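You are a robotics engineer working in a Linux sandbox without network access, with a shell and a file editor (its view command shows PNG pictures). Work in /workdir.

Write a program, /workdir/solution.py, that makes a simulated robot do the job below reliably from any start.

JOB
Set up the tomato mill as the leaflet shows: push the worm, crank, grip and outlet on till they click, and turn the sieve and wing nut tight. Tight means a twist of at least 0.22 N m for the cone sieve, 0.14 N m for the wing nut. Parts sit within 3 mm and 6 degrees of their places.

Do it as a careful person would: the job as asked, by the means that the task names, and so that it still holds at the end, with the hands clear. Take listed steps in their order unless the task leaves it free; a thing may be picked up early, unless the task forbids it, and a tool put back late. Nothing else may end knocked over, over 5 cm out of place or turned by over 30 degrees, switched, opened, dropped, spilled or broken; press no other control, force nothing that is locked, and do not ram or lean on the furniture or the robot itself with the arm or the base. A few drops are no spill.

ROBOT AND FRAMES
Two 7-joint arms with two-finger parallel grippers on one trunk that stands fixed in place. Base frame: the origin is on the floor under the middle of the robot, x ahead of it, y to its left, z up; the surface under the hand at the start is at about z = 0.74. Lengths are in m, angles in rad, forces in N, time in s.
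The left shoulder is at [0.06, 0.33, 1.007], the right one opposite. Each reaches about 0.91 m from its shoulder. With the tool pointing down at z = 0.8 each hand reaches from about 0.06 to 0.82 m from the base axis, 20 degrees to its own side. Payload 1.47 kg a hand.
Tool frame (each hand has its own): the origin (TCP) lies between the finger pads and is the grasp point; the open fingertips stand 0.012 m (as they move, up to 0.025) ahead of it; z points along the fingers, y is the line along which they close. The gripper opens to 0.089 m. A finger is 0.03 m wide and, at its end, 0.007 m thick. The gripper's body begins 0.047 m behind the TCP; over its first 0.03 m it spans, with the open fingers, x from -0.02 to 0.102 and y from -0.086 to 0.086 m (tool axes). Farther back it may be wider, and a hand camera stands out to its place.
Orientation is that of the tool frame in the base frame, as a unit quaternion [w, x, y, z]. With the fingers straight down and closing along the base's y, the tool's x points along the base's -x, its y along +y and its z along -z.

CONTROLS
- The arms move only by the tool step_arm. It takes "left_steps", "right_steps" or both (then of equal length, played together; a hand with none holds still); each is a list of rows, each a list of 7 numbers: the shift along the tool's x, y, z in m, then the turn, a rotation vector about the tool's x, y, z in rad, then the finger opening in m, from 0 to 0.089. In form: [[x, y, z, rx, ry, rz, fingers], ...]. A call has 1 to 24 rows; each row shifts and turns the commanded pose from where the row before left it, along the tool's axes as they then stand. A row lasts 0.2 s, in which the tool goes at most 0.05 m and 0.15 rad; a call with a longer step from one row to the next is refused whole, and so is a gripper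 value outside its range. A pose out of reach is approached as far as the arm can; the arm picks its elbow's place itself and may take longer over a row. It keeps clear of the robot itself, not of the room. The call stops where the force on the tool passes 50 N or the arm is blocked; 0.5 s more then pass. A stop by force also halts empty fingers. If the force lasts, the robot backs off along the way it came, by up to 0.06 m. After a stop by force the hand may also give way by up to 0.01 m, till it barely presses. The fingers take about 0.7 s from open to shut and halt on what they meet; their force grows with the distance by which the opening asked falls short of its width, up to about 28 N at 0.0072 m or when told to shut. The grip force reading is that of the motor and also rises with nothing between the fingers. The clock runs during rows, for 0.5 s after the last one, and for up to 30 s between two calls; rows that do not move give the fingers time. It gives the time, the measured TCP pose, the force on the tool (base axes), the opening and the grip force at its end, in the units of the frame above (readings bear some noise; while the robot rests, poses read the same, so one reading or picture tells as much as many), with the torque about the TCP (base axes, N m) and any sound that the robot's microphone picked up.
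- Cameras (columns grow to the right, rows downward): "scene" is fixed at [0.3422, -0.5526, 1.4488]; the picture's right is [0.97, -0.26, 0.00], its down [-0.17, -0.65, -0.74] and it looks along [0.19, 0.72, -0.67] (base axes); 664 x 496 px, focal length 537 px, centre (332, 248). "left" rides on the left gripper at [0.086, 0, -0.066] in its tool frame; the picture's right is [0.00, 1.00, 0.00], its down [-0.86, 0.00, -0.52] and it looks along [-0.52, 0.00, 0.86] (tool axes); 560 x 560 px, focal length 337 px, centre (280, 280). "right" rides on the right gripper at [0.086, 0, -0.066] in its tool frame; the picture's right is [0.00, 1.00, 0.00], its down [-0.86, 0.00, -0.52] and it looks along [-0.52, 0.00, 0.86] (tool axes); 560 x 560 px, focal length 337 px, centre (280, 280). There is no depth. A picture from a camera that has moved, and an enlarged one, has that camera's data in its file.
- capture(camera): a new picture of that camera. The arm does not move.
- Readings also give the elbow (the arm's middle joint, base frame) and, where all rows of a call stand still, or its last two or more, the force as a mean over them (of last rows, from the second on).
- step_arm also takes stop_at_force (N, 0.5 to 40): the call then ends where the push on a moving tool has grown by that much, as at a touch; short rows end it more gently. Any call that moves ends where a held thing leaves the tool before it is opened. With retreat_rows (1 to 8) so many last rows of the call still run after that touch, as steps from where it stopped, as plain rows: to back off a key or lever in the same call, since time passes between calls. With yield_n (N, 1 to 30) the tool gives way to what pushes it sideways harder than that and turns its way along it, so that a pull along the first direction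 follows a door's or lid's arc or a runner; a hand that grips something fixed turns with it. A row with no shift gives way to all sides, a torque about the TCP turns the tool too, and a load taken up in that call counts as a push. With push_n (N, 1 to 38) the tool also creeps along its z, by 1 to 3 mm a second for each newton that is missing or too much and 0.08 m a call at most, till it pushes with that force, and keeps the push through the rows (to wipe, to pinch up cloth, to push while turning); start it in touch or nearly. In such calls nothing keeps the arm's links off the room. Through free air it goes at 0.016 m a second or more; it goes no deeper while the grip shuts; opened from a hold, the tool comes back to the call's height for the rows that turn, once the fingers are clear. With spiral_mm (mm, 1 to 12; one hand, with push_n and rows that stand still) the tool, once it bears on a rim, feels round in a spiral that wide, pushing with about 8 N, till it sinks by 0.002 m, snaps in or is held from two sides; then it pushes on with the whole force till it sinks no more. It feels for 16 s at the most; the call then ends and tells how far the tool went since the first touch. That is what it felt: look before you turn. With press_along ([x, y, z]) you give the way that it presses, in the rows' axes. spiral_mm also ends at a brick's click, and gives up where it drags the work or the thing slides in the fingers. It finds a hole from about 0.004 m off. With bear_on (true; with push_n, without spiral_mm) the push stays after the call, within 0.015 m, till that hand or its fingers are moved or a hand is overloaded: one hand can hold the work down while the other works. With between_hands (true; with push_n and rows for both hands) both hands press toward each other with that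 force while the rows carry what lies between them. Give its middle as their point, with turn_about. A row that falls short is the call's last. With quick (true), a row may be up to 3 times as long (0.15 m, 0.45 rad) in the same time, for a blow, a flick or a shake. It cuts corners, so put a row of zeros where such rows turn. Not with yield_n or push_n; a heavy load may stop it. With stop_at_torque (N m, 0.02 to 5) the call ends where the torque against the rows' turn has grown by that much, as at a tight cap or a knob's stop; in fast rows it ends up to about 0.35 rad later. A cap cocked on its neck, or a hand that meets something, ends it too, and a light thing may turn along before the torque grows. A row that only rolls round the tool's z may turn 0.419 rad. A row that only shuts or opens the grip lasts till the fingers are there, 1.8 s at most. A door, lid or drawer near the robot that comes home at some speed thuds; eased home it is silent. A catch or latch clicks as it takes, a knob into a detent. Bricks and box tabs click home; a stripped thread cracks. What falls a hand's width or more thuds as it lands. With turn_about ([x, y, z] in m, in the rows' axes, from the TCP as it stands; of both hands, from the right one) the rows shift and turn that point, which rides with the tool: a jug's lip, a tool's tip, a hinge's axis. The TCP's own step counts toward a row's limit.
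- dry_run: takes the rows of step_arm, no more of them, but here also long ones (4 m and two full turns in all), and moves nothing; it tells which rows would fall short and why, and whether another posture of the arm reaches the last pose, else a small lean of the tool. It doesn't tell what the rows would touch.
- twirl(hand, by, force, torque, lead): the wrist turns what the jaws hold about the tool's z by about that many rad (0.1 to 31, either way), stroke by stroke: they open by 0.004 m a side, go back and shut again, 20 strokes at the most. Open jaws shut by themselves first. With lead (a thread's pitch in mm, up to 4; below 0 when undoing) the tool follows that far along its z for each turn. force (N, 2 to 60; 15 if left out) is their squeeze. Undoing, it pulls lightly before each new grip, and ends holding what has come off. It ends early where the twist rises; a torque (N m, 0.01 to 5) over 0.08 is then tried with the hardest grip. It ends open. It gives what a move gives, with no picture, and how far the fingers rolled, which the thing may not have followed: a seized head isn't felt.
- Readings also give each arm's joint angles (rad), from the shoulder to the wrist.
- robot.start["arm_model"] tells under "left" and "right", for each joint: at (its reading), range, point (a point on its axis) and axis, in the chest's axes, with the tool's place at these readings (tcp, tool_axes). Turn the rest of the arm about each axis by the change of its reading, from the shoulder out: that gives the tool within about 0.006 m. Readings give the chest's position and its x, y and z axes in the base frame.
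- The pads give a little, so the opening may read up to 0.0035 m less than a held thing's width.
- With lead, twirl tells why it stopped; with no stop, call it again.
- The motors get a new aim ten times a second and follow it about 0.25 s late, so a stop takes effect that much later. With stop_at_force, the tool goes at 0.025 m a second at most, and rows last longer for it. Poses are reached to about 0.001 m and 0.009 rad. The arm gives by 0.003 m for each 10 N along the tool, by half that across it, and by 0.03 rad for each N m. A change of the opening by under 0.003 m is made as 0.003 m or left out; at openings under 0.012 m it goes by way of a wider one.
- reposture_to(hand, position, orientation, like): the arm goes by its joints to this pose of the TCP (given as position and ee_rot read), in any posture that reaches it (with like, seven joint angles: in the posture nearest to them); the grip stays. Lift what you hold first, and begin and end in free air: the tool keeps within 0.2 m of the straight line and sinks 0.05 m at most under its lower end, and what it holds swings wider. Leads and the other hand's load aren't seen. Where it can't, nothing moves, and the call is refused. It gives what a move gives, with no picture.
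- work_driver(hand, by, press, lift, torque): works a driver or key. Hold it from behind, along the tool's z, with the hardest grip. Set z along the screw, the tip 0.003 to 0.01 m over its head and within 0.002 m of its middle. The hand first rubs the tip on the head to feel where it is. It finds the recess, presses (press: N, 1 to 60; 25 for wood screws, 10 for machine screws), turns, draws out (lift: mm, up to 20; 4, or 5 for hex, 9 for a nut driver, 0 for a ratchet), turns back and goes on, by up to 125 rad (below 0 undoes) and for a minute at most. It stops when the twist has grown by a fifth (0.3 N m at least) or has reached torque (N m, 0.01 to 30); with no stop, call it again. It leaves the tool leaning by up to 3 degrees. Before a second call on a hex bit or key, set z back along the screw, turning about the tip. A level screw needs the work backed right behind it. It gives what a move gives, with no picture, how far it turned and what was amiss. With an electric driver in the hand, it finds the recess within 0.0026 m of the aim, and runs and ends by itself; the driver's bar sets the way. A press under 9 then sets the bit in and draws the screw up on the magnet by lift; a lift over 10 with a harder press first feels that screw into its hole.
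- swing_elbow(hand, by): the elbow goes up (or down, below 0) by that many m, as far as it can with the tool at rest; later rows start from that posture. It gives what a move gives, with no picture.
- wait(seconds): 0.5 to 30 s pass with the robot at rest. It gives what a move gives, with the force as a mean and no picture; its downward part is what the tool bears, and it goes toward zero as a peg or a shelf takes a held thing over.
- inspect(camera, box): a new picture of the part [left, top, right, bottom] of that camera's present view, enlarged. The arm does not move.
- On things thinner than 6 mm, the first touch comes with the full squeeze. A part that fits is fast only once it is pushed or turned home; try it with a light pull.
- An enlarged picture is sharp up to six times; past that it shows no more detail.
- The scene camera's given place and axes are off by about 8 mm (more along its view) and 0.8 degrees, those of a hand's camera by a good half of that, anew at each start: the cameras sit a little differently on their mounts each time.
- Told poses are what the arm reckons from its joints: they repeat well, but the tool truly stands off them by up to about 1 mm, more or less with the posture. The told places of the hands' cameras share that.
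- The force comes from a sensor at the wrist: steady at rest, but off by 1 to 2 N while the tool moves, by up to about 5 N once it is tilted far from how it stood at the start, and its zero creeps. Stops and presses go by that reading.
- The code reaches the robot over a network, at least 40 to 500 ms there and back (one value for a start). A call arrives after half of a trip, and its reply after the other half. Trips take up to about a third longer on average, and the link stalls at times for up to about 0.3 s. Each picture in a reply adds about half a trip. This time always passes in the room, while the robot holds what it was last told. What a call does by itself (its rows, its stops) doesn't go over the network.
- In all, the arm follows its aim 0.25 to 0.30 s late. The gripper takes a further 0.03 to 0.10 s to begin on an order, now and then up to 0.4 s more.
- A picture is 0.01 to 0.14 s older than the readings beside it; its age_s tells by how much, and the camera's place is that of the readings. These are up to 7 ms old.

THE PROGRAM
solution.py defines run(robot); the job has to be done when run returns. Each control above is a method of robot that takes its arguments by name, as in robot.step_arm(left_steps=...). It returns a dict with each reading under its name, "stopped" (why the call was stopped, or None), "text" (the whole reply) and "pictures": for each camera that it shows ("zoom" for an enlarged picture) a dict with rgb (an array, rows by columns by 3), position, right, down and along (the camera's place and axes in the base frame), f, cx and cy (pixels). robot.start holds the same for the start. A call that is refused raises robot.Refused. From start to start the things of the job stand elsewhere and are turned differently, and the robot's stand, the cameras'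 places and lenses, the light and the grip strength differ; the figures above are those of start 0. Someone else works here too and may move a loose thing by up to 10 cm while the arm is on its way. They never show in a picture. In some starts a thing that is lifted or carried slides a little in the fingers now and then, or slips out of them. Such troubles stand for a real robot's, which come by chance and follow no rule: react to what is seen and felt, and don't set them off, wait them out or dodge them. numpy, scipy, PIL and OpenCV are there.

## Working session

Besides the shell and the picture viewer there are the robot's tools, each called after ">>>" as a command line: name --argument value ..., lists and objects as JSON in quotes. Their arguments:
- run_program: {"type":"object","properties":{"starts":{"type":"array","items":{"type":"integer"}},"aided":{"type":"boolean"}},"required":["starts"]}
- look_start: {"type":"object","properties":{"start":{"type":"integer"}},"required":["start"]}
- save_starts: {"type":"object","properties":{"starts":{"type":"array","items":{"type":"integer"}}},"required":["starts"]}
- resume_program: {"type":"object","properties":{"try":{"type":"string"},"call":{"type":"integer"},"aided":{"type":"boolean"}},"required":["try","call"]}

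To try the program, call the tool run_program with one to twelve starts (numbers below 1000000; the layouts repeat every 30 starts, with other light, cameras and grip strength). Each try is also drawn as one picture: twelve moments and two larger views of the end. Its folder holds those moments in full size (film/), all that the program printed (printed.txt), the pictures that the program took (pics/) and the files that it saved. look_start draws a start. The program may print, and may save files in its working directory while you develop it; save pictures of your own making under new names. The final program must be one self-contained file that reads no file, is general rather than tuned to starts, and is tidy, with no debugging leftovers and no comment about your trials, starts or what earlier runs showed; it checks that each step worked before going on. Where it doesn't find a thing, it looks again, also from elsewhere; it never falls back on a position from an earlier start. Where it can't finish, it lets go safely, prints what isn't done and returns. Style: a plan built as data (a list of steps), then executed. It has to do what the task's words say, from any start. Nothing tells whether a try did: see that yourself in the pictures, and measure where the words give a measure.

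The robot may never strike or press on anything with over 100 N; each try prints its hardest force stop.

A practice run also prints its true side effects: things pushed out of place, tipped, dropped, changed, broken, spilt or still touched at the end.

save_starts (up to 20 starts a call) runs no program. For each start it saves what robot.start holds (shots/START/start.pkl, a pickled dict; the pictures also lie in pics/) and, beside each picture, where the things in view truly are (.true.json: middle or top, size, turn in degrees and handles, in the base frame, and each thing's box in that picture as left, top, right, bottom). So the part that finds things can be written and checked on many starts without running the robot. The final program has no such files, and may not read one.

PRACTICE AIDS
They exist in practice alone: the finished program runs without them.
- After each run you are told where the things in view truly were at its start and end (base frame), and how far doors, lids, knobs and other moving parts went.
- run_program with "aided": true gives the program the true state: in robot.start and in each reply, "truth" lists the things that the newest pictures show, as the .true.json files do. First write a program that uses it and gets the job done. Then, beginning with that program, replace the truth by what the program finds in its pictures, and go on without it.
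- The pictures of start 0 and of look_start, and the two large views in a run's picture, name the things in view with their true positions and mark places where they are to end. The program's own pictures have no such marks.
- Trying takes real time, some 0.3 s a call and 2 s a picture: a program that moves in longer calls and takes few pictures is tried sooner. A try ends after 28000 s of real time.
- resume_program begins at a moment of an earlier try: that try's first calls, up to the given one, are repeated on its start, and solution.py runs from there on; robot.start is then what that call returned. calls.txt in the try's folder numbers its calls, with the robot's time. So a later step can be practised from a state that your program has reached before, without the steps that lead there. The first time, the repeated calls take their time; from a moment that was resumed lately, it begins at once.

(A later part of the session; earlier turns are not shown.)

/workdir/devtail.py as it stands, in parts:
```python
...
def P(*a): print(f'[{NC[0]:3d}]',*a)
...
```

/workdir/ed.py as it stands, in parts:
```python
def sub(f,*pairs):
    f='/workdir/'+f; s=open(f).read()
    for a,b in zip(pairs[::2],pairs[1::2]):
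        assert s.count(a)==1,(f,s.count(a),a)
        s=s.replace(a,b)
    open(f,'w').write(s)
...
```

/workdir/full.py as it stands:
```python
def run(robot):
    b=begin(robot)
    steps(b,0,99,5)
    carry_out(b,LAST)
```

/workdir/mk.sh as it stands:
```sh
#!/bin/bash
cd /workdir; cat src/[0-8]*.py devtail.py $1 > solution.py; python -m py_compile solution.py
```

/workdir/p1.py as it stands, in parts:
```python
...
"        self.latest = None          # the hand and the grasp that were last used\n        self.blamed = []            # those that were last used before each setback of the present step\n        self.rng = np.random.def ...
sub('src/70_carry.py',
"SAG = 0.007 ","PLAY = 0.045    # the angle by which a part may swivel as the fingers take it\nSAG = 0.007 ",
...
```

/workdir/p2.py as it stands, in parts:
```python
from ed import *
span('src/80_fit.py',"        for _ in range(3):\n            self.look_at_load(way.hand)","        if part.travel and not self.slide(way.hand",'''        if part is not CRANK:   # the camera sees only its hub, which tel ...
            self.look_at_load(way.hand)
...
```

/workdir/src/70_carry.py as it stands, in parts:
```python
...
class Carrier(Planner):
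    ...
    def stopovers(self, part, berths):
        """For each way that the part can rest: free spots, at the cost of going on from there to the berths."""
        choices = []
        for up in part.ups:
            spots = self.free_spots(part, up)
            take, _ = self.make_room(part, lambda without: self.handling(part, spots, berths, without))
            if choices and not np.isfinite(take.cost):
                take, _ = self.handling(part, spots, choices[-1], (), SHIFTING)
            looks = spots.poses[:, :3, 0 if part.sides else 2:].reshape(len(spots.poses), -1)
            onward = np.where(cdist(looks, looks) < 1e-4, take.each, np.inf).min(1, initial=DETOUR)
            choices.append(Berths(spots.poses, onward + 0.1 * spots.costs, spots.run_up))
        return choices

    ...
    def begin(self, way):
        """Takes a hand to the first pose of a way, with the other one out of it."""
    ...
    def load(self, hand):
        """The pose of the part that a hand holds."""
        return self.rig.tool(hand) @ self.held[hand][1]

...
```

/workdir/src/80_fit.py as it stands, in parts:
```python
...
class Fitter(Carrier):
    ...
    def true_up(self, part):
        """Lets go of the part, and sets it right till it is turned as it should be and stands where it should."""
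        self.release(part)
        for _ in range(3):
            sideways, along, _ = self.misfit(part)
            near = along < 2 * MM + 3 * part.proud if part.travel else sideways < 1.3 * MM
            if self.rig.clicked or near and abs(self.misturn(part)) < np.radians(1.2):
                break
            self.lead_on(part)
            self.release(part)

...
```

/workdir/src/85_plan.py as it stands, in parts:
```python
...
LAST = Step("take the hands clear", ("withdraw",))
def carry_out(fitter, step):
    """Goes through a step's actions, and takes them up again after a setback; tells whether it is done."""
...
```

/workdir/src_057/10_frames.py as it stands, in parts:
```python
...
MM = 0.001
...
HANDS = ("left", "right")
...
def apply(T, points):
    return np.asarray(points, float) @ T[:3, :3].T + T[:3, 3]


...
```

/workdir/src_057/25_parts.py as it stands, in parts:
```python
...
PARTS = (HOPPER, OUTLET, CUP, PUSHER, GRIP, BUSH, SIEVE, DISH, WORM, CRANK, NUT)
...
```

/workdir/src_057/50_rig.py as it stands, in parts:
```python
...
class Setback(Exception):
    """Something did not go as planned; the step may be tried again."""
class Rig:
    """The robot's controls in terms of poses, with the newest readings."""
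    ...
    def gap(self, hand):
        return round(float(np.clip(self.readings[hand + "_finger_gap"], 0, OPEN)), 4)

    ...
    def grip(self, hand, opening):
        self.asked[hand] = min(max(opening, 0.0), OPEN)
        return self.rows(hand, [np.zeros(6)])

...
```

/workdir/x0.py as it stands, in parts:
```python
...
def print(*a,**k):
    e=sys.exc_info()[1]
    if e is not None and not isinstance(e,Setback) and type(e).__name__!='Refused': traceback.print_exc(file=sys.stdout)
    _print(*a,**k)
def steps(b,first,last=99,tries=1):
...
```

```bash
cd /workdir && python - <<'E'
from ed import *
sub('src/70_carry.py',"onward + 0.1 * spots.costs, spots.run_up))","onward + 0.1 * spots.costs + 0.3 * len(choices), spots.run_up))")
sub('src/80_fit.py',"else sideways < 1.3 * MM","else sideways < 1.1 * MM")
E
cat > x1.py <<'E'
# deliberate drops, to practise the recovery
DROP=set(); FLAG=[None]; BB=[None]; RNG=[None]
_route=route
def route(arm,room,start,goal,balls,laden,rng):
    path=_route(arm,room,start,goal,balls,laden,rng); b=BB[0]
    hand=next(h for h in HANDS if b.rig.arms[h] is arm)
    if path is None or not laden or b.held[hand][0] not in DROP: return path
    DROP.discard(b.held[hand][0]); FLAG[0]=hand
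    q=np.concatenate([[start],path]); s=np.r_[0,np.cumsum(np.abs(np.diff(q,axis=0)).max(1))]; u=max(RNG[0].uniform(-0.2,1),0.02)*s[-1]
    return np.array([*q[1:][s[1:]<u],[np.interp(u,s,c) for c in q.T]])
_rest=Rig.rest
def _rest2(self):
    hand,FLAG[0]=FLAG[0],None
    if hand:
        p=BB[0].held[hand][0]; P('TESTDROP',p.name,(apply(BB[0].load(hand),p.shape.middle)-ORG)*1000)
        self.grip(hand,self.gap(hand)+0.012); self.grip(hand,0); raise Setback('test drop of the '+p.name)
    _rest(self)
Rig.rest=_rest2
def run(robot):
    b=BB[0]=begin(robot); RNG[0]=np.random.default_rng(int(time.time()*1000)%100000)
    DROP.update(PARTS[k] for k in RNG[0].choice(11,NDROP,replace=False)); P('will drop',[p.name for p in DROP])
    steps(b,0,99,6)
    carry_out(b,LAST)
NDROP=4
E
./mk.sh "x0.py full.py"
```

```text
(no output)
```

>>> run_program --starts '[23,24,28,4,14,15]' --aided true

```text
start 23: the program ran to its end; ended at 1165 s after 635 calls; force stops 0; side effects: none; picture: runs/061_start23/film.png
truly, at the start (base frame, m): brass bush middle [0.51, -0.193, 0.745], turned -155.0 degrees; red hopper middle [0.368, 0.379, 0.778], turned -28.0 degrees; beech pusher middle [0.454, -0.009, 0.796], turned 19.0 degrees; sauce dish middle [0.568, 0.414, 0.758], turned -71.0 degrees; skin cup middle [0.529, 0.297, 0.763], turned 103.0 degrees; white worm middle [0.368, 0.136, 0.766], turned 93.0 degrees; cone sieve middle [0.453, 0.194, 0.794], turned 114.0 degrees; skin outlet middle [0.589, 0.213, 0.759], turned 15.0 degrees; mill crank middle [0.347, -0.049, 0.752], turned 28.0 degrees; wing nut middle [0.538, 0.111, 0.753], turned -118.0 degrees; crank grip middle [0.443, -0.101, 0.768], turned -98.0 degrees; oak stave middle [0.445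, -0.249, 0.801], turned -180.0 degrees; oak stave middle [0.485, -0.249, 0.801], turned -180.0 degrees; oak stave middle [0.445, -0.301, 0.801], turned -180.0 degrees; oak stave middle [0.525, -0.249, 0.801], turned -180.0 degrees; oak stave middle [0.485, -0.301, 0.801], turned -180.0 degrees
truly, at the end (base frame, m): brass bush middle [0.55, -0.032, 0.87], turned -180.0 degrees; red hopper middle [0.549, 0.019, 0.945], turned -147.0 degrees; beech pusher middle [0.549, 0.018, 0.958], turned 5.0 degrees; sauce dish middle [0.55, 0.122, 0.758], turned -89.0 degrees; skin cup middle [0.551, 0.207, 0.763], turned 89.0 degrees; cone sieve middle [0.55, 0.121, 0.87], turned 0.0 degrees; skin outlet middle [0.55, 0.184, 0.87], turned -180.0 degrees; mill crank middle [0.55, -0.062, 0.825], turned 176.0 degrees; wing nut middle [0.55, -0.07, 0.87], turned 0.0 degrees; crank grip middle [0.55, -0.086, 0.78], turned -180.0 degrees; oak stave middle [0.445, -0.301, 0.801], turned -180.0 degrees; oak stave middle [0.445, -0.249, 0.801], turned -180.0 degrees; oak stave middle [0.485, -0.301, 0.801], turned -180.0 degrees; oak stave middle [0.485, -0.249, 0.801], turned -180.0 degrees; oak stave middle [0.525, -0.301, 0.801], turned -180.0 degrees; oak spacer middle [0.325, -0.37, 0.755], turned 90.0 degrees

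start 24: the program ran to its end; ended at 1171 s after 604 calls; force stops 0; side effects: none; picture: runs/061_start24/film.png
truly, at the start (base frame, m): brass bush middle [0.429, 0.081, 0.745], turned -36.0 degrees; red hopper middle [0.487, 0.629, 0.778], turned 84.0 degrees; beech pusher middle [0.65, 0.38, 0.796], turned 94.0 degrees; sauce dish middle [0.684, 0.673, 0.758], turned 104.0 degrees; skin cup middle [0.813, 0.577, 0.763], turned 159.0 degrees; white worm middle [0.452, 0.391, 0.766], turned 93.0 degrees; cone sieve middle [0.685, 0.471, 0.794], turned 64.0 degrees; skin outlet middle [0.588, 0.37, 0.759], turned -78.0 degrees; mill crank middle [0.516, 0.22, 0.752], turned -2.0 degrees; wing nut middle [0.584, 0.295, 0.753], turned -49.0 degrees; crank grip middle [0.553, 0.106, 0.768], turned 170.0 degrees; oak stave middle [0.595, 0.001, 0.801], turned -180.0 degrees; oak stave middle [0.595, -0.051, 0.801], turned -180.0 degrees; strainer disc middle [0.49, -0.015, 0.752], turned 90.0 degrees; oak spacer middle [0.475, -0.12, 0.755], turned 90.0 degrees; oak stave middle [0.635, 0.001, 0.801], turned -180.0 degrees
truly, at the end (base frame, m): brass bush middle [0.7, 0.218, 0.87], turned 0.0 degrees; red hopper middle [0.7, 0.269, 0.945], turned 68.0 degrees; beech pusher middle [0.7, 0.27, 0.958], turned 54.0 degrees; sauce dish middle [0.7, 0.372, 0.758], turned 90.0 degrees; skin cup middle [0.7, 0.457, 0.763], turned 112.0 degrees; cone sieve middle [0.7, 0.37, 0.87], turned 0.0 degrees; skin outlet middle [0.7, 0.434, 0.87], turned 0.0 degrees; mill crank middle [0.7, 0.188, 0.825], turned 179.0 degrees; wing nut middle [0.7, 0.18, 0.87], turned 0.0 degrees; crank grip middle [0.699, 0.164, 0.78], turned 180.0 degrees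; oak spacer middle [0.475, -0.12, 0.755], turned 90.0 degrees; strainer disc middle [0.49, -0.015, 0.752], turned 90.0 degrees; oak stave middle [0.595, 0.001, 0.801], turned -180.0 degrees; oak stave middle [0.595, -0.051, 0.801], turned -180.0 degrees

start 28: the program ran to its end; ended at 1298 s after 643 calls; force stops 0; side effects: none; picture: runs/061_start28/film.png
truly, at the start (base frame, m): brass bush middle [0.626, 0.06, 0.745], turned -119.0 degrees; red hopper middle [0.408, 0.634, 0.778], turned 155.0 degrees; beech pusher middle [0.668, 0.372, 0.796], turned -103.0 degrees; sauce dish middle [0.625, 0.633, 0.758], turned -81.0 degrees; skin cup middle [0.668, 0.464, 0.763], turned -26.0 degrees; white worm middle [0.374, 0.416, 0.766], turned 83.0 degrees; cone sieve middle [0.543, 0.389, 0.794], turned -172.0 degrees; skin outlet middle [0.501, 0.303, 0.759], turned -163.0 degrees; mill crank middle [0.456, 0.209, 0.752], turned -6.0 degrees; wing nut middle [0.678, 0.22, 0.753], turned -29.0 degrees; crank grip middle [0.415, 0.134, 0.768], turned -147.0 degrees; oak stave middle [0.495, 0.001, 0.801], turned -180.0 degrees; oak stave middle [0.495, -0.051, 0.801], turned -180.0 degrees; oak stave middle [0.535, 0.001, 0.801], turned -180.0 degrees; oak stave middle [0.535, -0.051, 0.801], turned -180.0 degrees; worm rest middle [0.372, 0.406, 0.751], turned -97.0 degrees
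truly, at the end (base frame, m): brass bush middle [0.6, 0.218, 0.87], turned 180.0 degrees; red hopper middle [0.601, 0.269, 0.945], turned 36.0 degrees; beech pusher middle [0.601, 0.269, 0.958], turned -59.0 degrees; sauce dish middle [0.6, 0.372, 0.758], turned -90.0 degrees; skin cup middle [0.6, 0.457, 0.763], turned -11.0 degrees; cone sieve middle [0.6, 0.371, 0.87], turned -180.0 degrees; skin outlet middle [0.6, 0.434, 0.87], turned 0.0 degrees; mill crank middle [0.6, 0.188, 0.825], turned 1.0 degrees; wing nut middle [0.6, 0.18, 0.87], turned 0.0 degrees; crank grip middle [0.601, 0.164, 0.78], turned 0.0 degrees; oak stave middle [0.495, -0.051, 0.801], turned -180.0 degrees; oak stave middle [0.495, 0.001, 0.801], turned -180.0 degrees; oak stave middle [0.535, -0.051, 0.801], turned -180.0 degrees; oak stave middle [0.535, 0.001, 0.801], turned -180.0 degrees; worm rest middle [0.372, 0.406, 0.751], turned -97.0 degrees; oak spacer middle [0.375, -0.12, 0.755], turned 90.0 degrees

start 4: the program ran to its end; ended at 1171 s after 667 calls; force stops 0; side effects: none; picture: runs/061_start4/film.png
truly, at the start (base frame, m): brass bush middle [0.47, -0.087, 0.745], turned -148.0 degrees; red hopper middle [0.324, 0.423, 0.778], turned -119.0 degrees; beech pusher middle [0.424, 0.042, 0.796], turned -106.0 degrees; sauce dish middle [0.483, 0.405, 0.758], turned 165.0 degrees; skin cup middle [0.606, 0.173, 0.763], turned 67.0 degrees; white worm middle [0.291, 0.142, 0.766], turned 90.0 degrees; cone sieve middle [0.481, 0.256, 0.794], turned -28.0 degrees; skin outlet middle [0.568, 0.265, 0.759], turned 141.0 degrees; mill crank middle [0.331, -0.046, 0.752], turned -3.0 degrees; wing nut middle [0.604, -0.19, 0.753], turned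 64.0 degrees; crank grip middle [0.404, 0.162, 0.768], turned 75.0 degrees; worm rest middle [0.291, 0.131, 0.751], turned -90.0 degrees; oak stave middle [0.445, -0.249, 0.801], turned -180.0 degrees; oak stave middle [0.485, -0.249, 0.801], turned -180.0 degrees; oak stave middle [0.525, -0.249, 0.801], turned -180.0 degrees; oak stave middle [0.445, -0.301, 0.801], turned -180.0 degrees
truly, at the end (base frame, m): brass bush middle [0.55, -0.032, 0.87], turned 180.0 degrees; red hopper middle [0.55, 0.019, 0.945], turned 107.0 degrees; beech pusher middle [0.551, 0.019, 0.958], turned -151.0 degrees; sauce dish middle [0.549, 0.121, 0.758], turned 90.0 degrees; skin cup middle [0.55, 0.207, 0.763], turned 173.0 degrees; cone sieve middle [0.55, 0.121, 0.87], turned -180.0 degrees; skin outlet middle [0.55, 0.184, 0.87], turned -180.0 degrees; mill crank middle [0.55, -0.062, 0.825], turned 1.0 degrees; wing nut middle [0.55, -0.07, 0.87], turned -180.0 degrees; crank grip middle [0.551, -0.086, 0.78], turned 0.0 degrees; oak stave middle [0.445, -0.301, 0.801], turned -180.0 degrees; oak stave middle [0.445, -0.249, 0.801], turned -180.0 degrees; oak stave middle [0.485, -0.301, 0.801], turned -180.0 degrees; oak stave middle [0.485, -0.249, 0.801], turned -180.0 degrees; oak stave middle [0.525, -0.301, 0.801], turned -180.0 degrees; oak stave middle [0.525, -0.249, 0.801], turned -180.0 degrees

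start 14: the program ran to its end; ended at 1366 s after 690 calls; force stops 0; side effects: none; picture: runs/061_start14/film.png
truly, at the start (base frame, m): brass bush middle [0.716, 0.08, 0.745], turned -150.0 degrees; red hopper middle [0.481, 0.531, 0.778], turned -179.0 degrees; beech pusher middle [0.679, 0.002, 0.796], turned -8.0 degrees; sauce dish middle [0.699, 0.319, 0.758], turned 16.0 degrees; skin cup middle [0.692, 0.497, 0.763], turned -152.0 degrees; white worm middle [0.507, 0.334, 0.766], turned 124.0 degrees; cone sieve middle [0.798, 0.582, 0.794], turned 151.0 degrees; skin outlet middle [0.655, 0.582, 0.759], turned 49.0 degrees; mill crank middle [0.579, 0.162, 0.752], turned 6.0 degrees; wing nut middle [0.538, 0.093, 0.753], turned 60.0 degrees; crank grip middle [0.437, 0.151, 0.768], turned -66.0 degrees; worm rest middle [0.513, 0.325, 0.751], turned -56.0 degrees; oak stave middle [0.595, -0.099, 0.801], turned -180.0 degrees; oak stave middle [0.595, -0.151, 0.801], turned -180.0 degrees; strainer disc middle [0.49, -0.115, 0.752], turned 90.0 degrees; oak stave middle [0.635, -0.099, 0.801], turned -180.0 degrees
truly, at the end (base frame, m): brass bush middle [0.7, 0.118, 0.87], turned -180.0 degrees; red hopper middle [0.7, 0.169, 0.945], turned 165.0 degrees; beech pusher middle [0.701, 0.169, 0.958], turned 52.0 degrees; sauce dish middle [0.7, 0.271, 0.758], turned -89.0 degrees; skin cup middle [0.7, 0.357, 0.763], turned 168.0 degrees; cone sieve middle [0.7, 0.271, 0.87], turned 0.0 degrees; skin outlet middle [0.7, 0.334, 0.87], turned 0.0 degrees; mill crank middle [0.7, 0.088, 0.825], turned 14.0 degrees; wing nut middle [0.7, 0.08, 0.87], turned -180.0 degrees; crank grip middle [0.7, 0.064, 0.78], turned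 180.0 degrees; oak spacer middle [0.475, -0.22, 0.755], turned 90.0 degrees; oak stave middle [0.595, -0.099, 0.801], turned -180.0 degrees; worm rest middle [0.513, 0.325, 0.751], turned -55.0 degrees; strainer disc middle [0.49, -0.115, 0.752], turned 90.0 degrees; oak stave middle [0.635, -0.151, 0.801], turned -180.0 degrees; oak stave middle [0.635, -0.099, 0.801], turned -180.0 degrees

start 15: the program ran to its end; ended at 1382 s after 585 calls; force stops 0; side effects: none; picture: runs/061_start15/film.png
truly, at the start (base frame, m): brass bush middle [0.312, 0.014, 0.745], turned 179.0 degrees; red hopper middle [0.395, 0.411, 0.778], turned 0.0 degrees; beech pusher middle [0.41, -0.086, 0.796], turned 154.0 degrees; sauce dish middle [0.575, 0.415, 0.758], turned -68.0 degrees; skin cup middle [0.487, 0.262, 0.763], turned -6.0 degrees; white worm middle [0.336, 0.204, 0.766], turned 120.0 degrees; cone sieve middle [0.416, 0.03, 0.794], turned 55.0 degrees; skin outlet middle [0.355, -0.169, 0.759], turned 159.0 degrees; mill crank middle [0.291, -0.047, 0.752], turned 3.0 degrees; wing nut middle [0.502, -0.187, 0.753], turned -133.0 degrees; crank grip middle [0.456, 0.11, 0.768], turned -69.0 degrees; worm rest middle [0.341, 0.195, 0.751], turned -60.0 degrees; oak stave middle [0.395, -0.249, 0.801], turned -180.0 degrees; oak stave middle [0.435, -0.249, 0.801], turned -180.0 degrees; oak stave middle [0.475, -0.249, 0.801], turned -180.0 degrees; oak stave middle [0.515, -0.249, 0.801], turned -180.0 degrees
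truly, at the end (base frame, m): brass bush middle [0.5, -0.032, 0.87], turned -180.0 degrees; red hopper middle [0.5, 0.018, 0.945], turned -89.0 degrees; beech pusher middle [0.5, 0.017, 0.958], turned 49.0 degrees; sauce dish middle [0.5, 0.121, 0.758], turned -89.0 degrees; skin cup middle [0.5, 0.208, 0.763], turned -21.0 degrees; cone sieve middle [0.5, 0.121, 0.87], turned 0.0 degrees; skin outlet middle [0.5, 0.184, 0.87], turned 0.0 degrees; mill crank middle [0.499, -0.062, 0.825], turned 180.0 degrees; wing nut middle [0.5, -0.07, 0.87], turned 0.0 degrees; crank grip middle [0.499, -0.086, 0.78], turned 0.0 degrees; oak stave middle [0.395, -0.301, 0.801], turned -180.0 degrees; oak stave middle [0.395, -0.249, 0.801], turned -180.0 degrees; oak stave middle [0.435, -0.301, 0.801], turned -180.0 degrees; oak stave middle [0.435, -0.249, 0.801], turned -180.0 degrees; oak stave middle [0.475, -0.301, 0.801], turned -180.0 degrees; oak stave middle [0.475, -0.249, 0.801], turned -180.0 degrees
```

```bash
cd /workdir && ./ov2 061; grep -h "on mill pusher\|on mill hopper" -A1 runs/061_start15/log.txt | cut -c1-140; ./mk.sh "x0.py x1.py"
```

```text
## 061_start14
slide the bush on the shaft: the bush left the fingers
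slide the bush on the shaft: the bush left the fingers
push the outlet on till it clicks: the outlet would not go on as it sat in the fingers
[688] cup 1542/267;
## 061_start15
[581] cup 1582/336;
## 061_start23
[633] cup 1507/309;
## 061_start24
[ 56] REFUSED reposture_to was refused: it found no way there; nothing moved
[ 57] REFUSED reposture_to was refused: it found no way there; nothing moved
[600] cup 1406/275;
## 061_start28
slide the bush on the shaft: a part has been moved
[619] REFUSED reposture_to was refused: it found no way there; nothing moved
[638] cup 1572/349;
## 061_start4
slide the bush on the shaft: the fingers did not close on the bush
slide the bush on the shaft: a part has been moved
[329] REFUSED reposture_to was refused: it found no way there; nothing moved
[330] REFUSED reposture_to was refused: it found no way there; nothing moved
push the grip on till it clicks: the grip left the fingers
set the dish under the sieve: the left arm stopped on its way: stopped in row 3 (left hand): the force on the tool changed by as much as was asked; the commande
[661] cup 1487/371;
[473] on mill hopper 0.77 219 [ 0.37 -0.73 -0.94] tilt 0.2 roll -90.1 middle [ 0.42 -0.84 74.46]
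[473] TRUTH red hopper [ 0.16 -2.44 75.35] yaw -89.0 tilt 0 {}
--
[476] on mill hopper 0.77 190 [ 0.59 -0.85 -0.56] tilt 0.1 roll -90.2 middle [ 0.66 -0.91 74.84]
[476] TRUTH red hopper [ 0.16 -2.44 75.35] yaw -89.0 tilt 0 {}
--
[501] on mill pusher 0.82 109 [ 0.09 -0.7  -1.4 ] tilt 0.6 roll -104.8 middle [-0.27 -1.19 86.6 ]
[501] TRUTH beech pusher [ 0.16 -3.44 88.35] yaw 49.0 tilt 0 {}
--
[502] on mill pusher 0.81 109 [ 0.13 -0.78 -1.38] tilt 0.6 roll -104.6 middle [-0.28 -1.23 86.61]
[502] TRUTH beech pusher [ 0.16 -3.44 88.35] yaw 49.0 tilt 0 {}
```

```bash
cd /workdir && ls shots/15/pics | head; python - <<'E'
import json,glob
for f in glob.glob('shots/15/pics/*scene*.true.json'):
    d=json.load(open(f)); 
    print(type(d), list(d)[:5] if isinstance(d,dict) else '')
    for t in (d['things'] if isinstance(d,dict) else d):
        if 'stave' not in t['name']: print({k:v for k,v in t.items() if k!='box'})
E
for r in runs/06[01]_start*; do echo $r $(grep -h "TRUTH red hopper" $r/log.txt | tail -1 | sed 's/.*hopper//;s/yaw.*//') $(grep -h "TRUTH beech pusher" $r/log.txt | tail -1| sed 's/.*pusher//;s/yaw.*//') $(grep -h "TRUTH cone sieve" $r/log.txt | tail -1| sed 's/.*sieve//;s/yaw.*//') $(grep -h "TRUTH wing nut" $r/log.txt | tail -1| sed 's/.*nut//;s/yaw.*//') est $(grep -h "on mill hopper" $r/log.txt | tail -1 | sed 's/.*middle//') $(grep -h "on mill pusher" $r/log.txt | tail -1 | sed 's/.*middle//'); done
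```

```text
000_left.json
000_left.png
000_left.true.json
000_right.json
000_right.png
000_right.true.json
000_scene.json
000_scene.png
000_scene.true.json
<class 'dict'> ['time_s', 'things']
{'name': 'brass bush', 'centre': [0.312, 0.014, 0.745], 'size': [0.028, 0.028, 0.01], 'yaw': 179.0, 'tilt': 0, 'foot_top_z': [0.74, 0.75]}
{'name': 'red hopper', 'centre': [0.395, 0.411, 0.778], 'size': [0.124, 0.124, 0.076], 'yaw': 0.0, 'tilt': 0, 'foot_top_z': [0.74, 0.816]}
{'name': 'beech pusher', 'centre': [0.41, -0.086, 0.796], 'size': [0.038, 0.038, 0.113], 'yaw': 154.0, 'tilt': 0, 'foot_top_z': [0.74, 0.853]}
{'name': 'sauce dish', 'centre': [0.575, 0.415, 0.758], 'size': [0.085, 0.115, 0.036], 'yaw': -68.0, 'tilt': 0, 'foot_top_z': [0.74, 0.776]}
{'name': 'skin cup', 'centre': [0.487, 0.262, 0.763], 'size': [0.056, 0.055, 0.046], 'yaw': -6.0, 'tilt': 0, 'foot_top_z': [0.74, 0.786]}
{'name': 'white worm', 'centre': [0.336, 0.204, 0.766], 'size': [0.04, 0.04, 0.233], 'yaw': 120.0, 'tilt': 90, 'foot_top_z': [0.746, 0.787]}
{'name': 'cone sieve', 'centre': [0.416, 0.03, 0.794], 'size': [0.06, 0.06, 0.109], 'yaw': 55.0, 'tilt': 0, 'foot_top_z': [0.74, 0.849]}
{'name': 'skin outlet', 'centre': [0.355, -0.169, 0.759], 'size': [0.042, 0.042, 0.038], 'yaw': 159.0, 'tilt': 0, 'foot_top_z': [0.74, 0.778]}
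{'name': 'mill crank', 'centre': [0.291, -0.047, 0.752], 'size': [0.115, 0.025, 0.05], 'yaw': 3.0, 'tilt': 91, 'foot_top_z': [0.739, 0.765]}
{'name': 'wing nut', 'centre': [0.502, -0.187, 0.753], 'size': [0.042, 0.02, 0.025], 'yaw': -133.0, 'tilt': 0, 'foot_top_z': [0.74, 0.765]}
{'name': 'crank grip', 'centre': [0.456, 0.11, 0.768], 'size': [0.025, 0.025, 0.057], 'yaw': -69.0, 'tilt': 0, 'foot_top_z': [0.74, 0.797]}
{'name': 'worm rest', 'centre': [0.341, 0.195, 0.751], 'size': [0.1, 0.048, 0.022], 'yaw': -60.0, 'tilt': 0, 'foot_top_z': [0.74, 0.761]}
runs/060_start13 [ 0.09 -0.79 74.78] [ 1.09 -1.79 87.78] [ 0.09 101.21 -0.22] [ 0.09 -89.79 -0.22] est [ 0.27 -0.38 75.06] [-0.22 -1.09 88.45]
runs/060_start23 [ 0.22 -0.36 75.3 ] [-1.78 -0.36 88.3 ] [ -0.78 101.64 0.3 ] [ -0.78 -89.36 0.3 ] est [ 1.19 -0.35 75.01] [-1.57 0.01 87.4 ]
runs/060_start24 [-130.22 221.17 -51.81] [ -0.22 -88.83 0.19] est
runs/060_start25 [ 0.11 0.24 75.05] [ 0.11 1.24 88.05] [ 0.11 101.24 0.05] [ 0.11 -88.76 0.05] est [ 0.5 -0.16 74.97] [-0.42 1.29 87.43]
runs/060_start26 [ 0.71 0.71 75.22] [-0.29 -0.29 88.22] [ 0.71 101.71 0.22] [ 0.71 -88.29 0.22] est [ 0.61 0.06 75.29] [-0.57 -1.1 87.92]
runs/060_start27 [ 0.85 0.02 74.7 ] [-0.15 0.02 87.7 ] [ 0.85 102.02 -0.3 ] [ 0.85 -88.98 -0.3 ] est [ 1.38 0.36 74.72] [-0.38 0.01 87.07]
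runs/060_start28 est
runs/060_start29 [ 0.19 0. 75.59] [ 1.19 -1. 88.59] [ 0.19 102. 0.59] [ 0.19 -89. 0.59] est [ 0.43 -0.08 75.18] [ 0.32 -0.06 87.63]
runs/061_start14 [-0.4 -0.05 75.34] [ 0.6 -0.05 88.34] [ -0.4 101.95 0.34] [ -0.4 -89.05 0.34] est [ 0.03 0.11 75.25] [ 0.59 0.2 88.33]
runs/061_start15 [ 0.16 -2.44 75.35] [ 0.16 -3.44 88.35] [ 0.16 100.56 0.35] [ 0.16 -90.44 0.35] est [ 0.66 -0.91 74.84] [-0.28 -1.23 86.61]
runs/061_start23 [ 0.19 -0.47 75.31] [-1.81 -1.47 88.31] [ -0.81 101.53 0.31] [ -0.81 -89.47 0.31] est [ 0.67 -0.65 74.93] [-1.17 -1.01 87.77]
runs/061_start24 [-0.24 0.21 75.19] [-0.24 1.21 88.19] [ -0.24 101.21 0.19] [ -0.24 -88.79 0.19] est [-0.06 0.08 75.32] [-0.66 0.54 87.87]
runs/061_start28 [ 1.69 0.08 75.1 ] [ 1.69 0.08 88.1 ] [ 0.69 101.08 0.1 ] [ 0.69 -88.92 0.1 ] est [ 0.68 0.09 74.83] [ 1.07 0.02 87.94]
runs/061_start4 [-0.31 -1.48 75.53] [ 0.69 -1.48 88.53] [ -0.31 100.52 0.53] [ -0.31 -90.48 0.53] est [ 0.7 0.76 74.33] [ 0.23 -0.08 87.35]
```

>>> run_program --starts '[0,1,2,3,6,8]' --aided true

```text
start 0: the program ran to its end; ended at 1055 s after 553 calls; force stops 1, the hardest at 50 N; side effects: none; picture: runs/062_start0/film.png
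truly, at the start (base frame, m): brass bush middle [0.642, -0.152, 0.745], turned -152.0 degrees; red hopper middle [0.436, 0.39, 0.778], turned 28.0 degrees; beech pusher middle [0.498, -0.118, 0.796], turned 177.0 degrees; sauce dish middle [0.657, 0.298, 0.758], turned 63.0 degrees; skin cup middle [0.721, 0.121, 0.763], turned 150.0 degrees; white worm middle [0.431, 0.171, 0.766], turned 88.0 degrees; cone sieve middle [0.515, 0.238, 0.794], turned 110.0 degrees; skin outlet middle [0.631, 0.141, 0.759], turned -26.0 degrees; mill crank middle [0.501, -0.019, 0.752], turned -9.0 degrees; wing nut middle [0.377, -0.178, 0.753], turned 72.0 degrees; crank grip middle [0.706, -0.129, 0.768], turned -20.0 degrees; oak stave middle [0.545, -0.249, 0.801], turned -180.0 degrees; worm rest middle [0.43, 0.16, 0.751], turned -92.0 degrees
truly, at the end (base frame, m): brass bush middle [0.65, -0.032, 0.87], turned -180.0 degrees; red hopper middle [0.436, 0.39, 0.778], turned 28.0 degrees; beech pusher middle [0.501, 0.02, 0.796], turned 132.0 degrees; sauce dish middle [0.658, 0.298, 0.758], turned 63.0 degrees; skin cup middle [0.441, -0.121, 0.763], turned 48.0 degrees; white worm middle [0.65, 0.044, 0.87], turned -180.0 degrees; cone sieve middle [0.618, 0.221, 0.78], turned 33.0 degrees; skin outlet middle [0.653, 0.101, 0.759], turned -64.0 degrees; mill crank middle [0.65, -0.062, 0.825], turned 176.0 degrees; wing nut middle [0.65, -0.07, 0.87], turned -180.0 degrees; crank grip middle [0.65, -0.086, 0.78], turned 0.0 degrees; oak stave middle [0.545, -0.249, 0.801], turned -180.0 degrees; oak spacer middle [0.425, -0.37, 0.755], turned 90.0 degrees; oak stave middle [0.585, -0.301, 0.801], turned -180.0 degrees; oak stave middle [0.585, -0.249, 0.801], turned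 -180.0 degrees; strainer disc middle [0.44, -0.265, 0.752], turned 90.0 degrees

start 1: the program ran to its end; ended at 967 s after 551 calls; force stops 0; side effects: tm outlet on the floor; picture: runs/062_start1/film.png
truly, at the start (base frame, m): brass bush middle [0.59, 0.159, 0.745], turned -16.0 degrees; red hopper middle [0.447, 0.643, 0.778], turned 162.0 degrees; beech pusher middle [0.48, 0.334, 0.796], turned 136.0 degrees; sauce dish middle [0.671, 0.673, 0.758], turned 100.0 degrees; skin cup middle [0.458, 0.255, 0.763], turned 5.0 degrees; white worm middle [0.397, 0.427, 0.766], turned 87.0 degrees; cone sieve middle [0.639, 0.543, 0.794], turned 164.0 degrees; skin outlet middle [0.72, 0.403, 0.759], turned 152.0 degrees; mill crank middle [0.494, 0.12, 0.752], turned 34.0 degrees; wing nut middle [0.345, 0.188, 0.753], turned 12.0 degrees; crank grip middle [0.718, 0.319, 0.768], turned 68.0 degrees; oak stave middle [0.495, 0.001, 0.801], turned -180.0 degrees; oak stave middle [0.495, -0.051, 0.801], turned -180.0 degrees; oak stave middle [0.535, 0.001, 0.801], turned -180.0 degrees; oak stave middle [0.535, -0.051, 0.801], turned -180.0 degrees; worm rest middle [0.397, 0.417, 0.751], turned -93.0 degrees
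truly, at the end (base frame, m): brass bush middle [0.6, 0.218, 0.87], turned -180.0 degrees; red hopper middle [0.447, 0.643, 0.778], turned 162.0 degrees; beech pusher middle [0.48, 0.334, 0.796], turned 136.0 degrees; sauce dish middle [0.671, 0.673, 0.758], turned 100.0 degrees; skin cup middle [0.458, 0.255, 0.763], turned 5.0 degrees; cone sieve middle [0.6, 0.371, 0.87], turned 0.0 degrees; skin outlet middle [0.288, -0.192, 0.02], turned -54.0 degrees; mill crank middle [0.6, 0.188, 0.825], turned 171.0 degrees; wing nut middle [0.6, 0.18, 0.87], turned 0.0 degrees; crank grip middle [0.6, 0.164, 0.78], turned -180.0 degrees; oak stave middle [0.495, -0.051, 0.801], turned -180.0 degrees; oak stave middle [0.495, 0.001, 0.801], turned -180.0 degrees; oak stave middle [0.535, -0.051, 0.801], turned -180.0 degrees; worm rest middle [0.397, 0.417, 0.751], turned -92.0 degrees; oak stave middle [0.535, 0.001, 0.801], turned -180.0 degrees; oak spacer middle [0.375, -0.12, 0.755], turned 90.0 degrees

start 2: the program ran to its end; ended at 655 s after 191 calls; force stops 0; side effects: tm worm on the floor; picture: runs/062_start2/film.png
truly, at the start (base frame, m): brass bush middle [0.71, 0.117, 0.745], turned 73.0 degrees; red hopper middle [0.427, 0.629, 0.778], turned -71.0 degrees; beech pusher middle [0.637, 0.107, 0.796], turned -113.0 degrees; sauce dish middle [0.711, 0.556, 0.758], turned -45.0 degrees; skin cup middle [0.543, 0.343, 0.763], turned 157.0 degrees; white worm middle [0.398, 0.385, 0.766], turned 87.0 degrees; cone sieve middle [0.505, 0.458, 0.794], turned -178.0 degrees; skin outlet middle [0.668, 0.374, 0.759], turned -119.0 degrees; mill crank middle [0.527, 0.253, 0.752], turned 6.0 degrees; wing nut middle [0.539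, 0.155, 0.753], turned 41.0 degrees; crank grip middle [0.445, 0.115, 0.768], turned 44.0 degrees; worm rest middle [0.397, 0.374, 0.751], turned -93.0 degrees; oak stave middle [0.545, -0.049, 0.801], turned -180.0 degrees; oak stave middle [0.545, -0.101, 0.801], turned -180.0 degrees; oak stave middle [0.585, -0.049, 0.801], turned -180.0 degrees; oak stave middle [0.585, -0.101, 0.801], turned -180.0 degrees
truly, at the end (base frame, m): brass bush middle [0.71, 0.117, 0.745], turned 73.0 degrees; red hopper middle [0.427, 0.629, 0.778], turned -71.0 degrees; beech pusher middle [0.637, 0.107, 0.796], turned -113.0 degrees; sauce dish middle [0.711, 0.556, 0.758], turned -45.0 degrees; skin cup middle [0.543, 0.343, 0.763], turned 157.0 degrees; cone sieve middle [0.531, 0.466, 0.794], turned 177.0 degrees; skin outlet middle [0.668, 0.374, 0.759], turned -119.0 degrees; mill crank middle [0.527, 0.253, 0.752], turned 6.0 degrees; wing nut middle [0.539, 0.155, 0.753], turned 41.0 degrees; crank grip middle [0.445, 0.115, 0.768], turned 44.0 degrees; oak stave middle [0.545, -0.101, 0.801], turned -180.0 degrees; oak stave middle [0.545, -0.049, 0.801], turned -180.0 degrees; oak stave middle [0.585, -0.101, 0.801], turned -180.0 degrees; oak spacer middle [0.425, -0.17, 0.755], turned 90.0 degrees; worm rest middle [0.382, 0.363, 0.751], turned -81.0 degrees; oak stave middle [0.585, -0.049, 0.801], turned -180.0 degrees

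start 3: the program ran to its end; ended at 468 s after 276 calls; force stops 0; side effects: none; picture: runs/062_start3/film.png
truly, at the start (base frame, m): brass bush middle [0.436, -0.072, 0.745], turned 92.0 degrees; red hopper middle [0.343, 0.476, 0.778], turned -11.0 degrees; beech pusher middle [0.522, 0.015, 0.796], turned 153.0 degrees; sauce dish middle [0.599, 0.465, 0.758], turned -171.0 degrees; skin cup middle [0.434, 0.276, 0.763], turned 142.0 degrees; white worm middle [0.304, 0.24, 0.766], turned 101.0 degrees; cone sieve middle [0.558, 0.265, 0.794], turned 69.0 degrees; skin outlet middle [0.643, 0.266, 0.759], turned -108.0 degrees; mill crank middle [0.347, 0.07, 0.752], turned -11.0 degrees; wing nut middle [0.614, -0.054, 0.753], turned 153.0 degrees; crank grip middle [0.417, 0.146, 0.768], turned 33.0 degrees; oak stave middle [0.445, -0.149, 0.801], turned -180.0 degrees; oak stave middle [0.485, -0.149, 0.801], turned -180.0 degrees; oak stave middle [0.525, -0.149, 0.801], turned -180.0 degrees; oak stave middle [0.565, -0.149, 0.801], turned -180.0 degrees; oak stave middle [0.445, -0.201, 0.801], turned -180.0 degrees
truly, at the end (base frame, m): brass bush middle [0.436, -0.072, 0.745], turned 92.0 degrees; red hopper middle [0.343, 0.476, 0.778], turned -11.0 degrees; beech pusher middle [0.432, 0.268, 0.798], turned -165.0 degrees; sauce dish middle [0.599, 0.465, 0.758], turned -171.0 degrees; skin cup middle [0.434, 0.277, 0.763], turned 142.0 degrees; white worm middle [0.55, 0.144, 0.87], turned 0.0 degrees; cone sieve middle [0.32, -0.04, 0.794], turned -39.0 degrees; skin outlet middle [0.643, 0.266, 0.759], turned -108.0 degrees; mill crank middle [0.347, 0.07, 0.752], turned -11.0 degrees; wing nut middle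 [0.614, -0.054, 0.753], turned 153.0 degrees; crank grip middle [0.417, 0.146, 0.768], turned 33.0 degrees; oak stave middle [0.445, -0.201, 0.801], turned -180.0 degrees; oak stave middle [0.445, -0.149, 0.801], turned -180.0 degrees; oak stave middle [0.485, -0.201, 0.801], turned -180.0 degrees; oak stave middle [0.525, -0.149, 0.801], turned -180.0 degrees; oak spacer middle [0.325, -0.27, 0.755], turned 90.0 degrees

start 6: the program ran to its end; ended at 311 s after 120 calls; force stops 0; side effects: none; picture: runs/062_start6/film.png
truly, at the start (base frame, m): brass bush middle [0.477, 0.034, 0.745], turned 161.0 degrees; red hopper middle [0.469, 0.563, 0.778], turned 122.0 degrees; beech pusher middle [0.801, 0.198, 0.796], turned 42.0 degrees; sauce dish middle [0.755, 0.472, 0.758], turned -89.0 degrees; skin cup middle [0.607, 0.45, 0.763], turned 110.0 degrees; white worm middle [0.498, 0.344, 0.766], turned 72.0 degrees; cone sieve middle [0.622, 0.36, 0.794], turned -86.0 degrees; skin outlet middle [0.666, 0.271, 0.759], turned -22.0 degrees; mill crank middle [0.5, 0.134, 0.752], turned 5.0 degrees; wing nut middle [0.609, 0.123, 0.753], turned -91.0 degrees; crank grip middle [0.596, 0.201, 0.768], turned -72.0 degrees; oak stave middle [0.595, -0.099, 0.801], turned -180.0 degrees; oak stave middle [0.595, -0.151, 0.801], turned -180.0 degrees; oak stave middle [0.635, -0.099, 0.801], turned -180.0 degrees; oak stave middle [0.635, -0.151, 0.801], turned -180.0 degrees; strainer disc middle [0.49, -0.115, 0.752], turned 90.0 degrees
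truly, at the end (base frame, m): brass bush middle [0.477, 0.034, 0.745], turned 161.0 degrees; red hopper middle [0.469, 0.563, 0.778], turned 122.0 degrees; beech pusher middle [0.801, 0.198, 0.796], turned 42.0 degrees; sauce dish middle [0.755, 0.472, 0.758], turned -89.0 degrees; skin cup middle [0.607, 0.45, 0.763], turned 110.0 degrees; white worm middle [0.51, 0.374, 0.767], turned -140.0 degrees; cone sieve middle [0.622, 0.36, 0.794], turned -86.0 degrees; skin outlet middle [0.666, 0.271, 0.759], turned -22.0 degrees; mill crank middle [0.5, 0.134, 0.752], turned 5.0 degrees; wing nut middle [0.609, 0.123, 0.753], turned -91.0 degrees; crank grip middle [0.596, 0.201, 0.768], turned -72.0 degrees; oak spacer middle [0.475, -0.22, 0.755], turned 90.0 degrees; oak stave middle [0.595, -0.151, 0.801], turned -180.0 degrees; oak stave middle [0.595, -0.099, 0.801], turned -180.0 degrees; worm rest middle [0.508, 0.33, 0.751], turned -95.0 degrees; strainer disc middle [0.49, -0.115, 0.752], turned 90.0 degrees

start 8: the program ran to its end; ended at 534 s after 337 calls; force stops 0; side effects: none; picture: runs/062_start8/film.png
truly, at the start (base frame, m): brass bush middle [0.545, 0.126, 0.745], turned 122.0 degrees; red hopper middle [0.481, 0.574, 0.778], turned 148.0 degrees; beech pusher middle [0.709, 0.318, 0.796], turned -84.0 degrees; sauce dish middle [0.76, 0.572, 0.758], turned -93.0 degrees; skin cup middle [0.758, 0.446, 0.763], turned 172.0 degrees; white worm middle [0.466, 0.294, 0.766], turned 100.0 degrees; cone sieve middle [0.594, 0.381, 0.794], turned 19.0 degrees; skin outlet middle [0.765, 0.255, 0.759], turned 167.0 degrees; mill crank middle [0.584, 0.042, 0.752], turned -20.0 degrees; wing nut middle [0.569,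 0.212, 0.753], turned -104.0 degrees; crank grip middle [0.634, 0.148, 0.768], turned -146.0 degrees; worm rest middle [0.468, 0.283, 0.751], turned -80.0 degrees
truly, at the end (base frame, m): brass bush middle [0.818, -0.116, 0.754], turned -58.0 degrees; red hopper middle [0.481, 0.574, 0.778], turned 148.0 degrees; beech pusher middle [0.66, 0.438, 0.796], turned -64.0 degrees; sauce dish middle [0.76, 0.572, 0.758], turned -93.0 degrees; skin cup middle [0.758, 0.446, 0.763], turned 172.0 degrees; white worm middle [0.7, 0.194, 0.87], turned -180.0 degrees; cone sieve middle [0.594, 0.381, 0.794], turned 19.0 degrees; skin outlet middle [0.47, 0.009, 0.759], turned 92.0 degrees; mill crank middle [0.584, 0.042, 0.752], turned -20.0 degrees; wing nut middle [0.569, 0.212, 0.753], turned -104.0 degrees; crank grip middle [0.634, 0.148, 0.768], turned -146.0 degrees; oak stave middle [0.595, -0.099, 0.801], turned -180.0 degrees; oak stave middle [0.595, -0.151, 0.801], turned -180.0 degrees; oak spacer middle [0.475, -0.22, 0.755], turned 90.0 degrees; strainer disc middle [0.49, -0.115, 0.752], turned 90.0 degrees; oak stave middle [0.635, -0.099, 0.801], turned -180.0 degrees
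```

```bash
cd /workdir && ./ov2 062
```

```text
## 062_start0
[  0] will drop ['crank', 'sieve', 'cup', 'outlet']
[ 58] TESTDROP cup [-110.98  109.9   -34.66]
push the worm in till it clicks: test drop of the cup
push the worm in till it clicks: the left arm stopped on its way: stopped in row 3 (left hand): the force on the tool changed by as much as was asked; the comma
[180] TESTDROP crank [-142.03  -41.21  -71.31]
push the crank on till it clicks: test drop of the crank
[409] TESTDROP sieve [-22.89 218.67  30.19]
turn the sieve tight: test drop of the sieve
turn the sieve tight: a part has been moved
[551] sieve FAILED real 1418s cpu 346s
## 062_start1
[  0] will drop ['grip', 'crank', 'outlet', 'hopper']
[133] TESTDROP crank [ -78.67 -167.94  -73.99]
push the crank on till it clicks: test drop of the crank
[321] TESTDROP grip [116.84  47.87 -47.19]
push the grip on till it clicks: test drop of the grip
[444] TESTDROP outlet [118.35 153.69 -46.54]
push the outlet on till it clicks: test drop of the outlet
push the outlet on till it clicks: the outlet is nowhere to be seen
[549] outlet FAILED real 1237s cpu 212s
## 062_start2
[  0] will drop ['worm', 'cup', 'hopper', 'sieve']
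[ 61] TESTDROP worm [-180.2   202.31   13.83]
push the worm in till it clicks: test drop of the worm
push the worm in till it clicks: the worm is nowhere to be seen
[188] worm FAILED real 1117s cpu 473s
## 062_start3
[  0] will drop ['pusher', 'worm', 'cup', 'dish']
[ 88] TESTDROP worm [  0.55 185.96   9.69]
push the worm in till it clicks: test drop of the worm
[158] TESTDROP pusher [-95.72  91.4   11.63]
slide the bush on the shaft: test drop of the pusher
slide the bush on the shaft: a part has been moved
[274] bush FAILED real 681s cpu 182s
## 062_start6
[  0] will drop ['grip', 'worm', 'bush', 'pusher']
[ 53] TESTDROP worm [-179.97  189.06   13.84]
push the worm in till it clicks: test drop of the worm
push the worm in till it clicks: the fingers did not close on the worm
[118] worm FAILED real 524s cpu 177s
## 062_start8
[  0] will drop ['pusher', 'sieve', 'bush', 'dish']
[ 89] TESTDROP pusher [-42.27 269.06 -41.43]
push the worm in till it clicks: test drop of the pusher
[160] TESTDROP bush [-141.89  -45.76  -81.68]
slide the bush on the shaft: test drop of the bush
slide the bush on the shaft: the bush is nowhere to be seen
[335] bush FAILED real 761s cpu 170s
```

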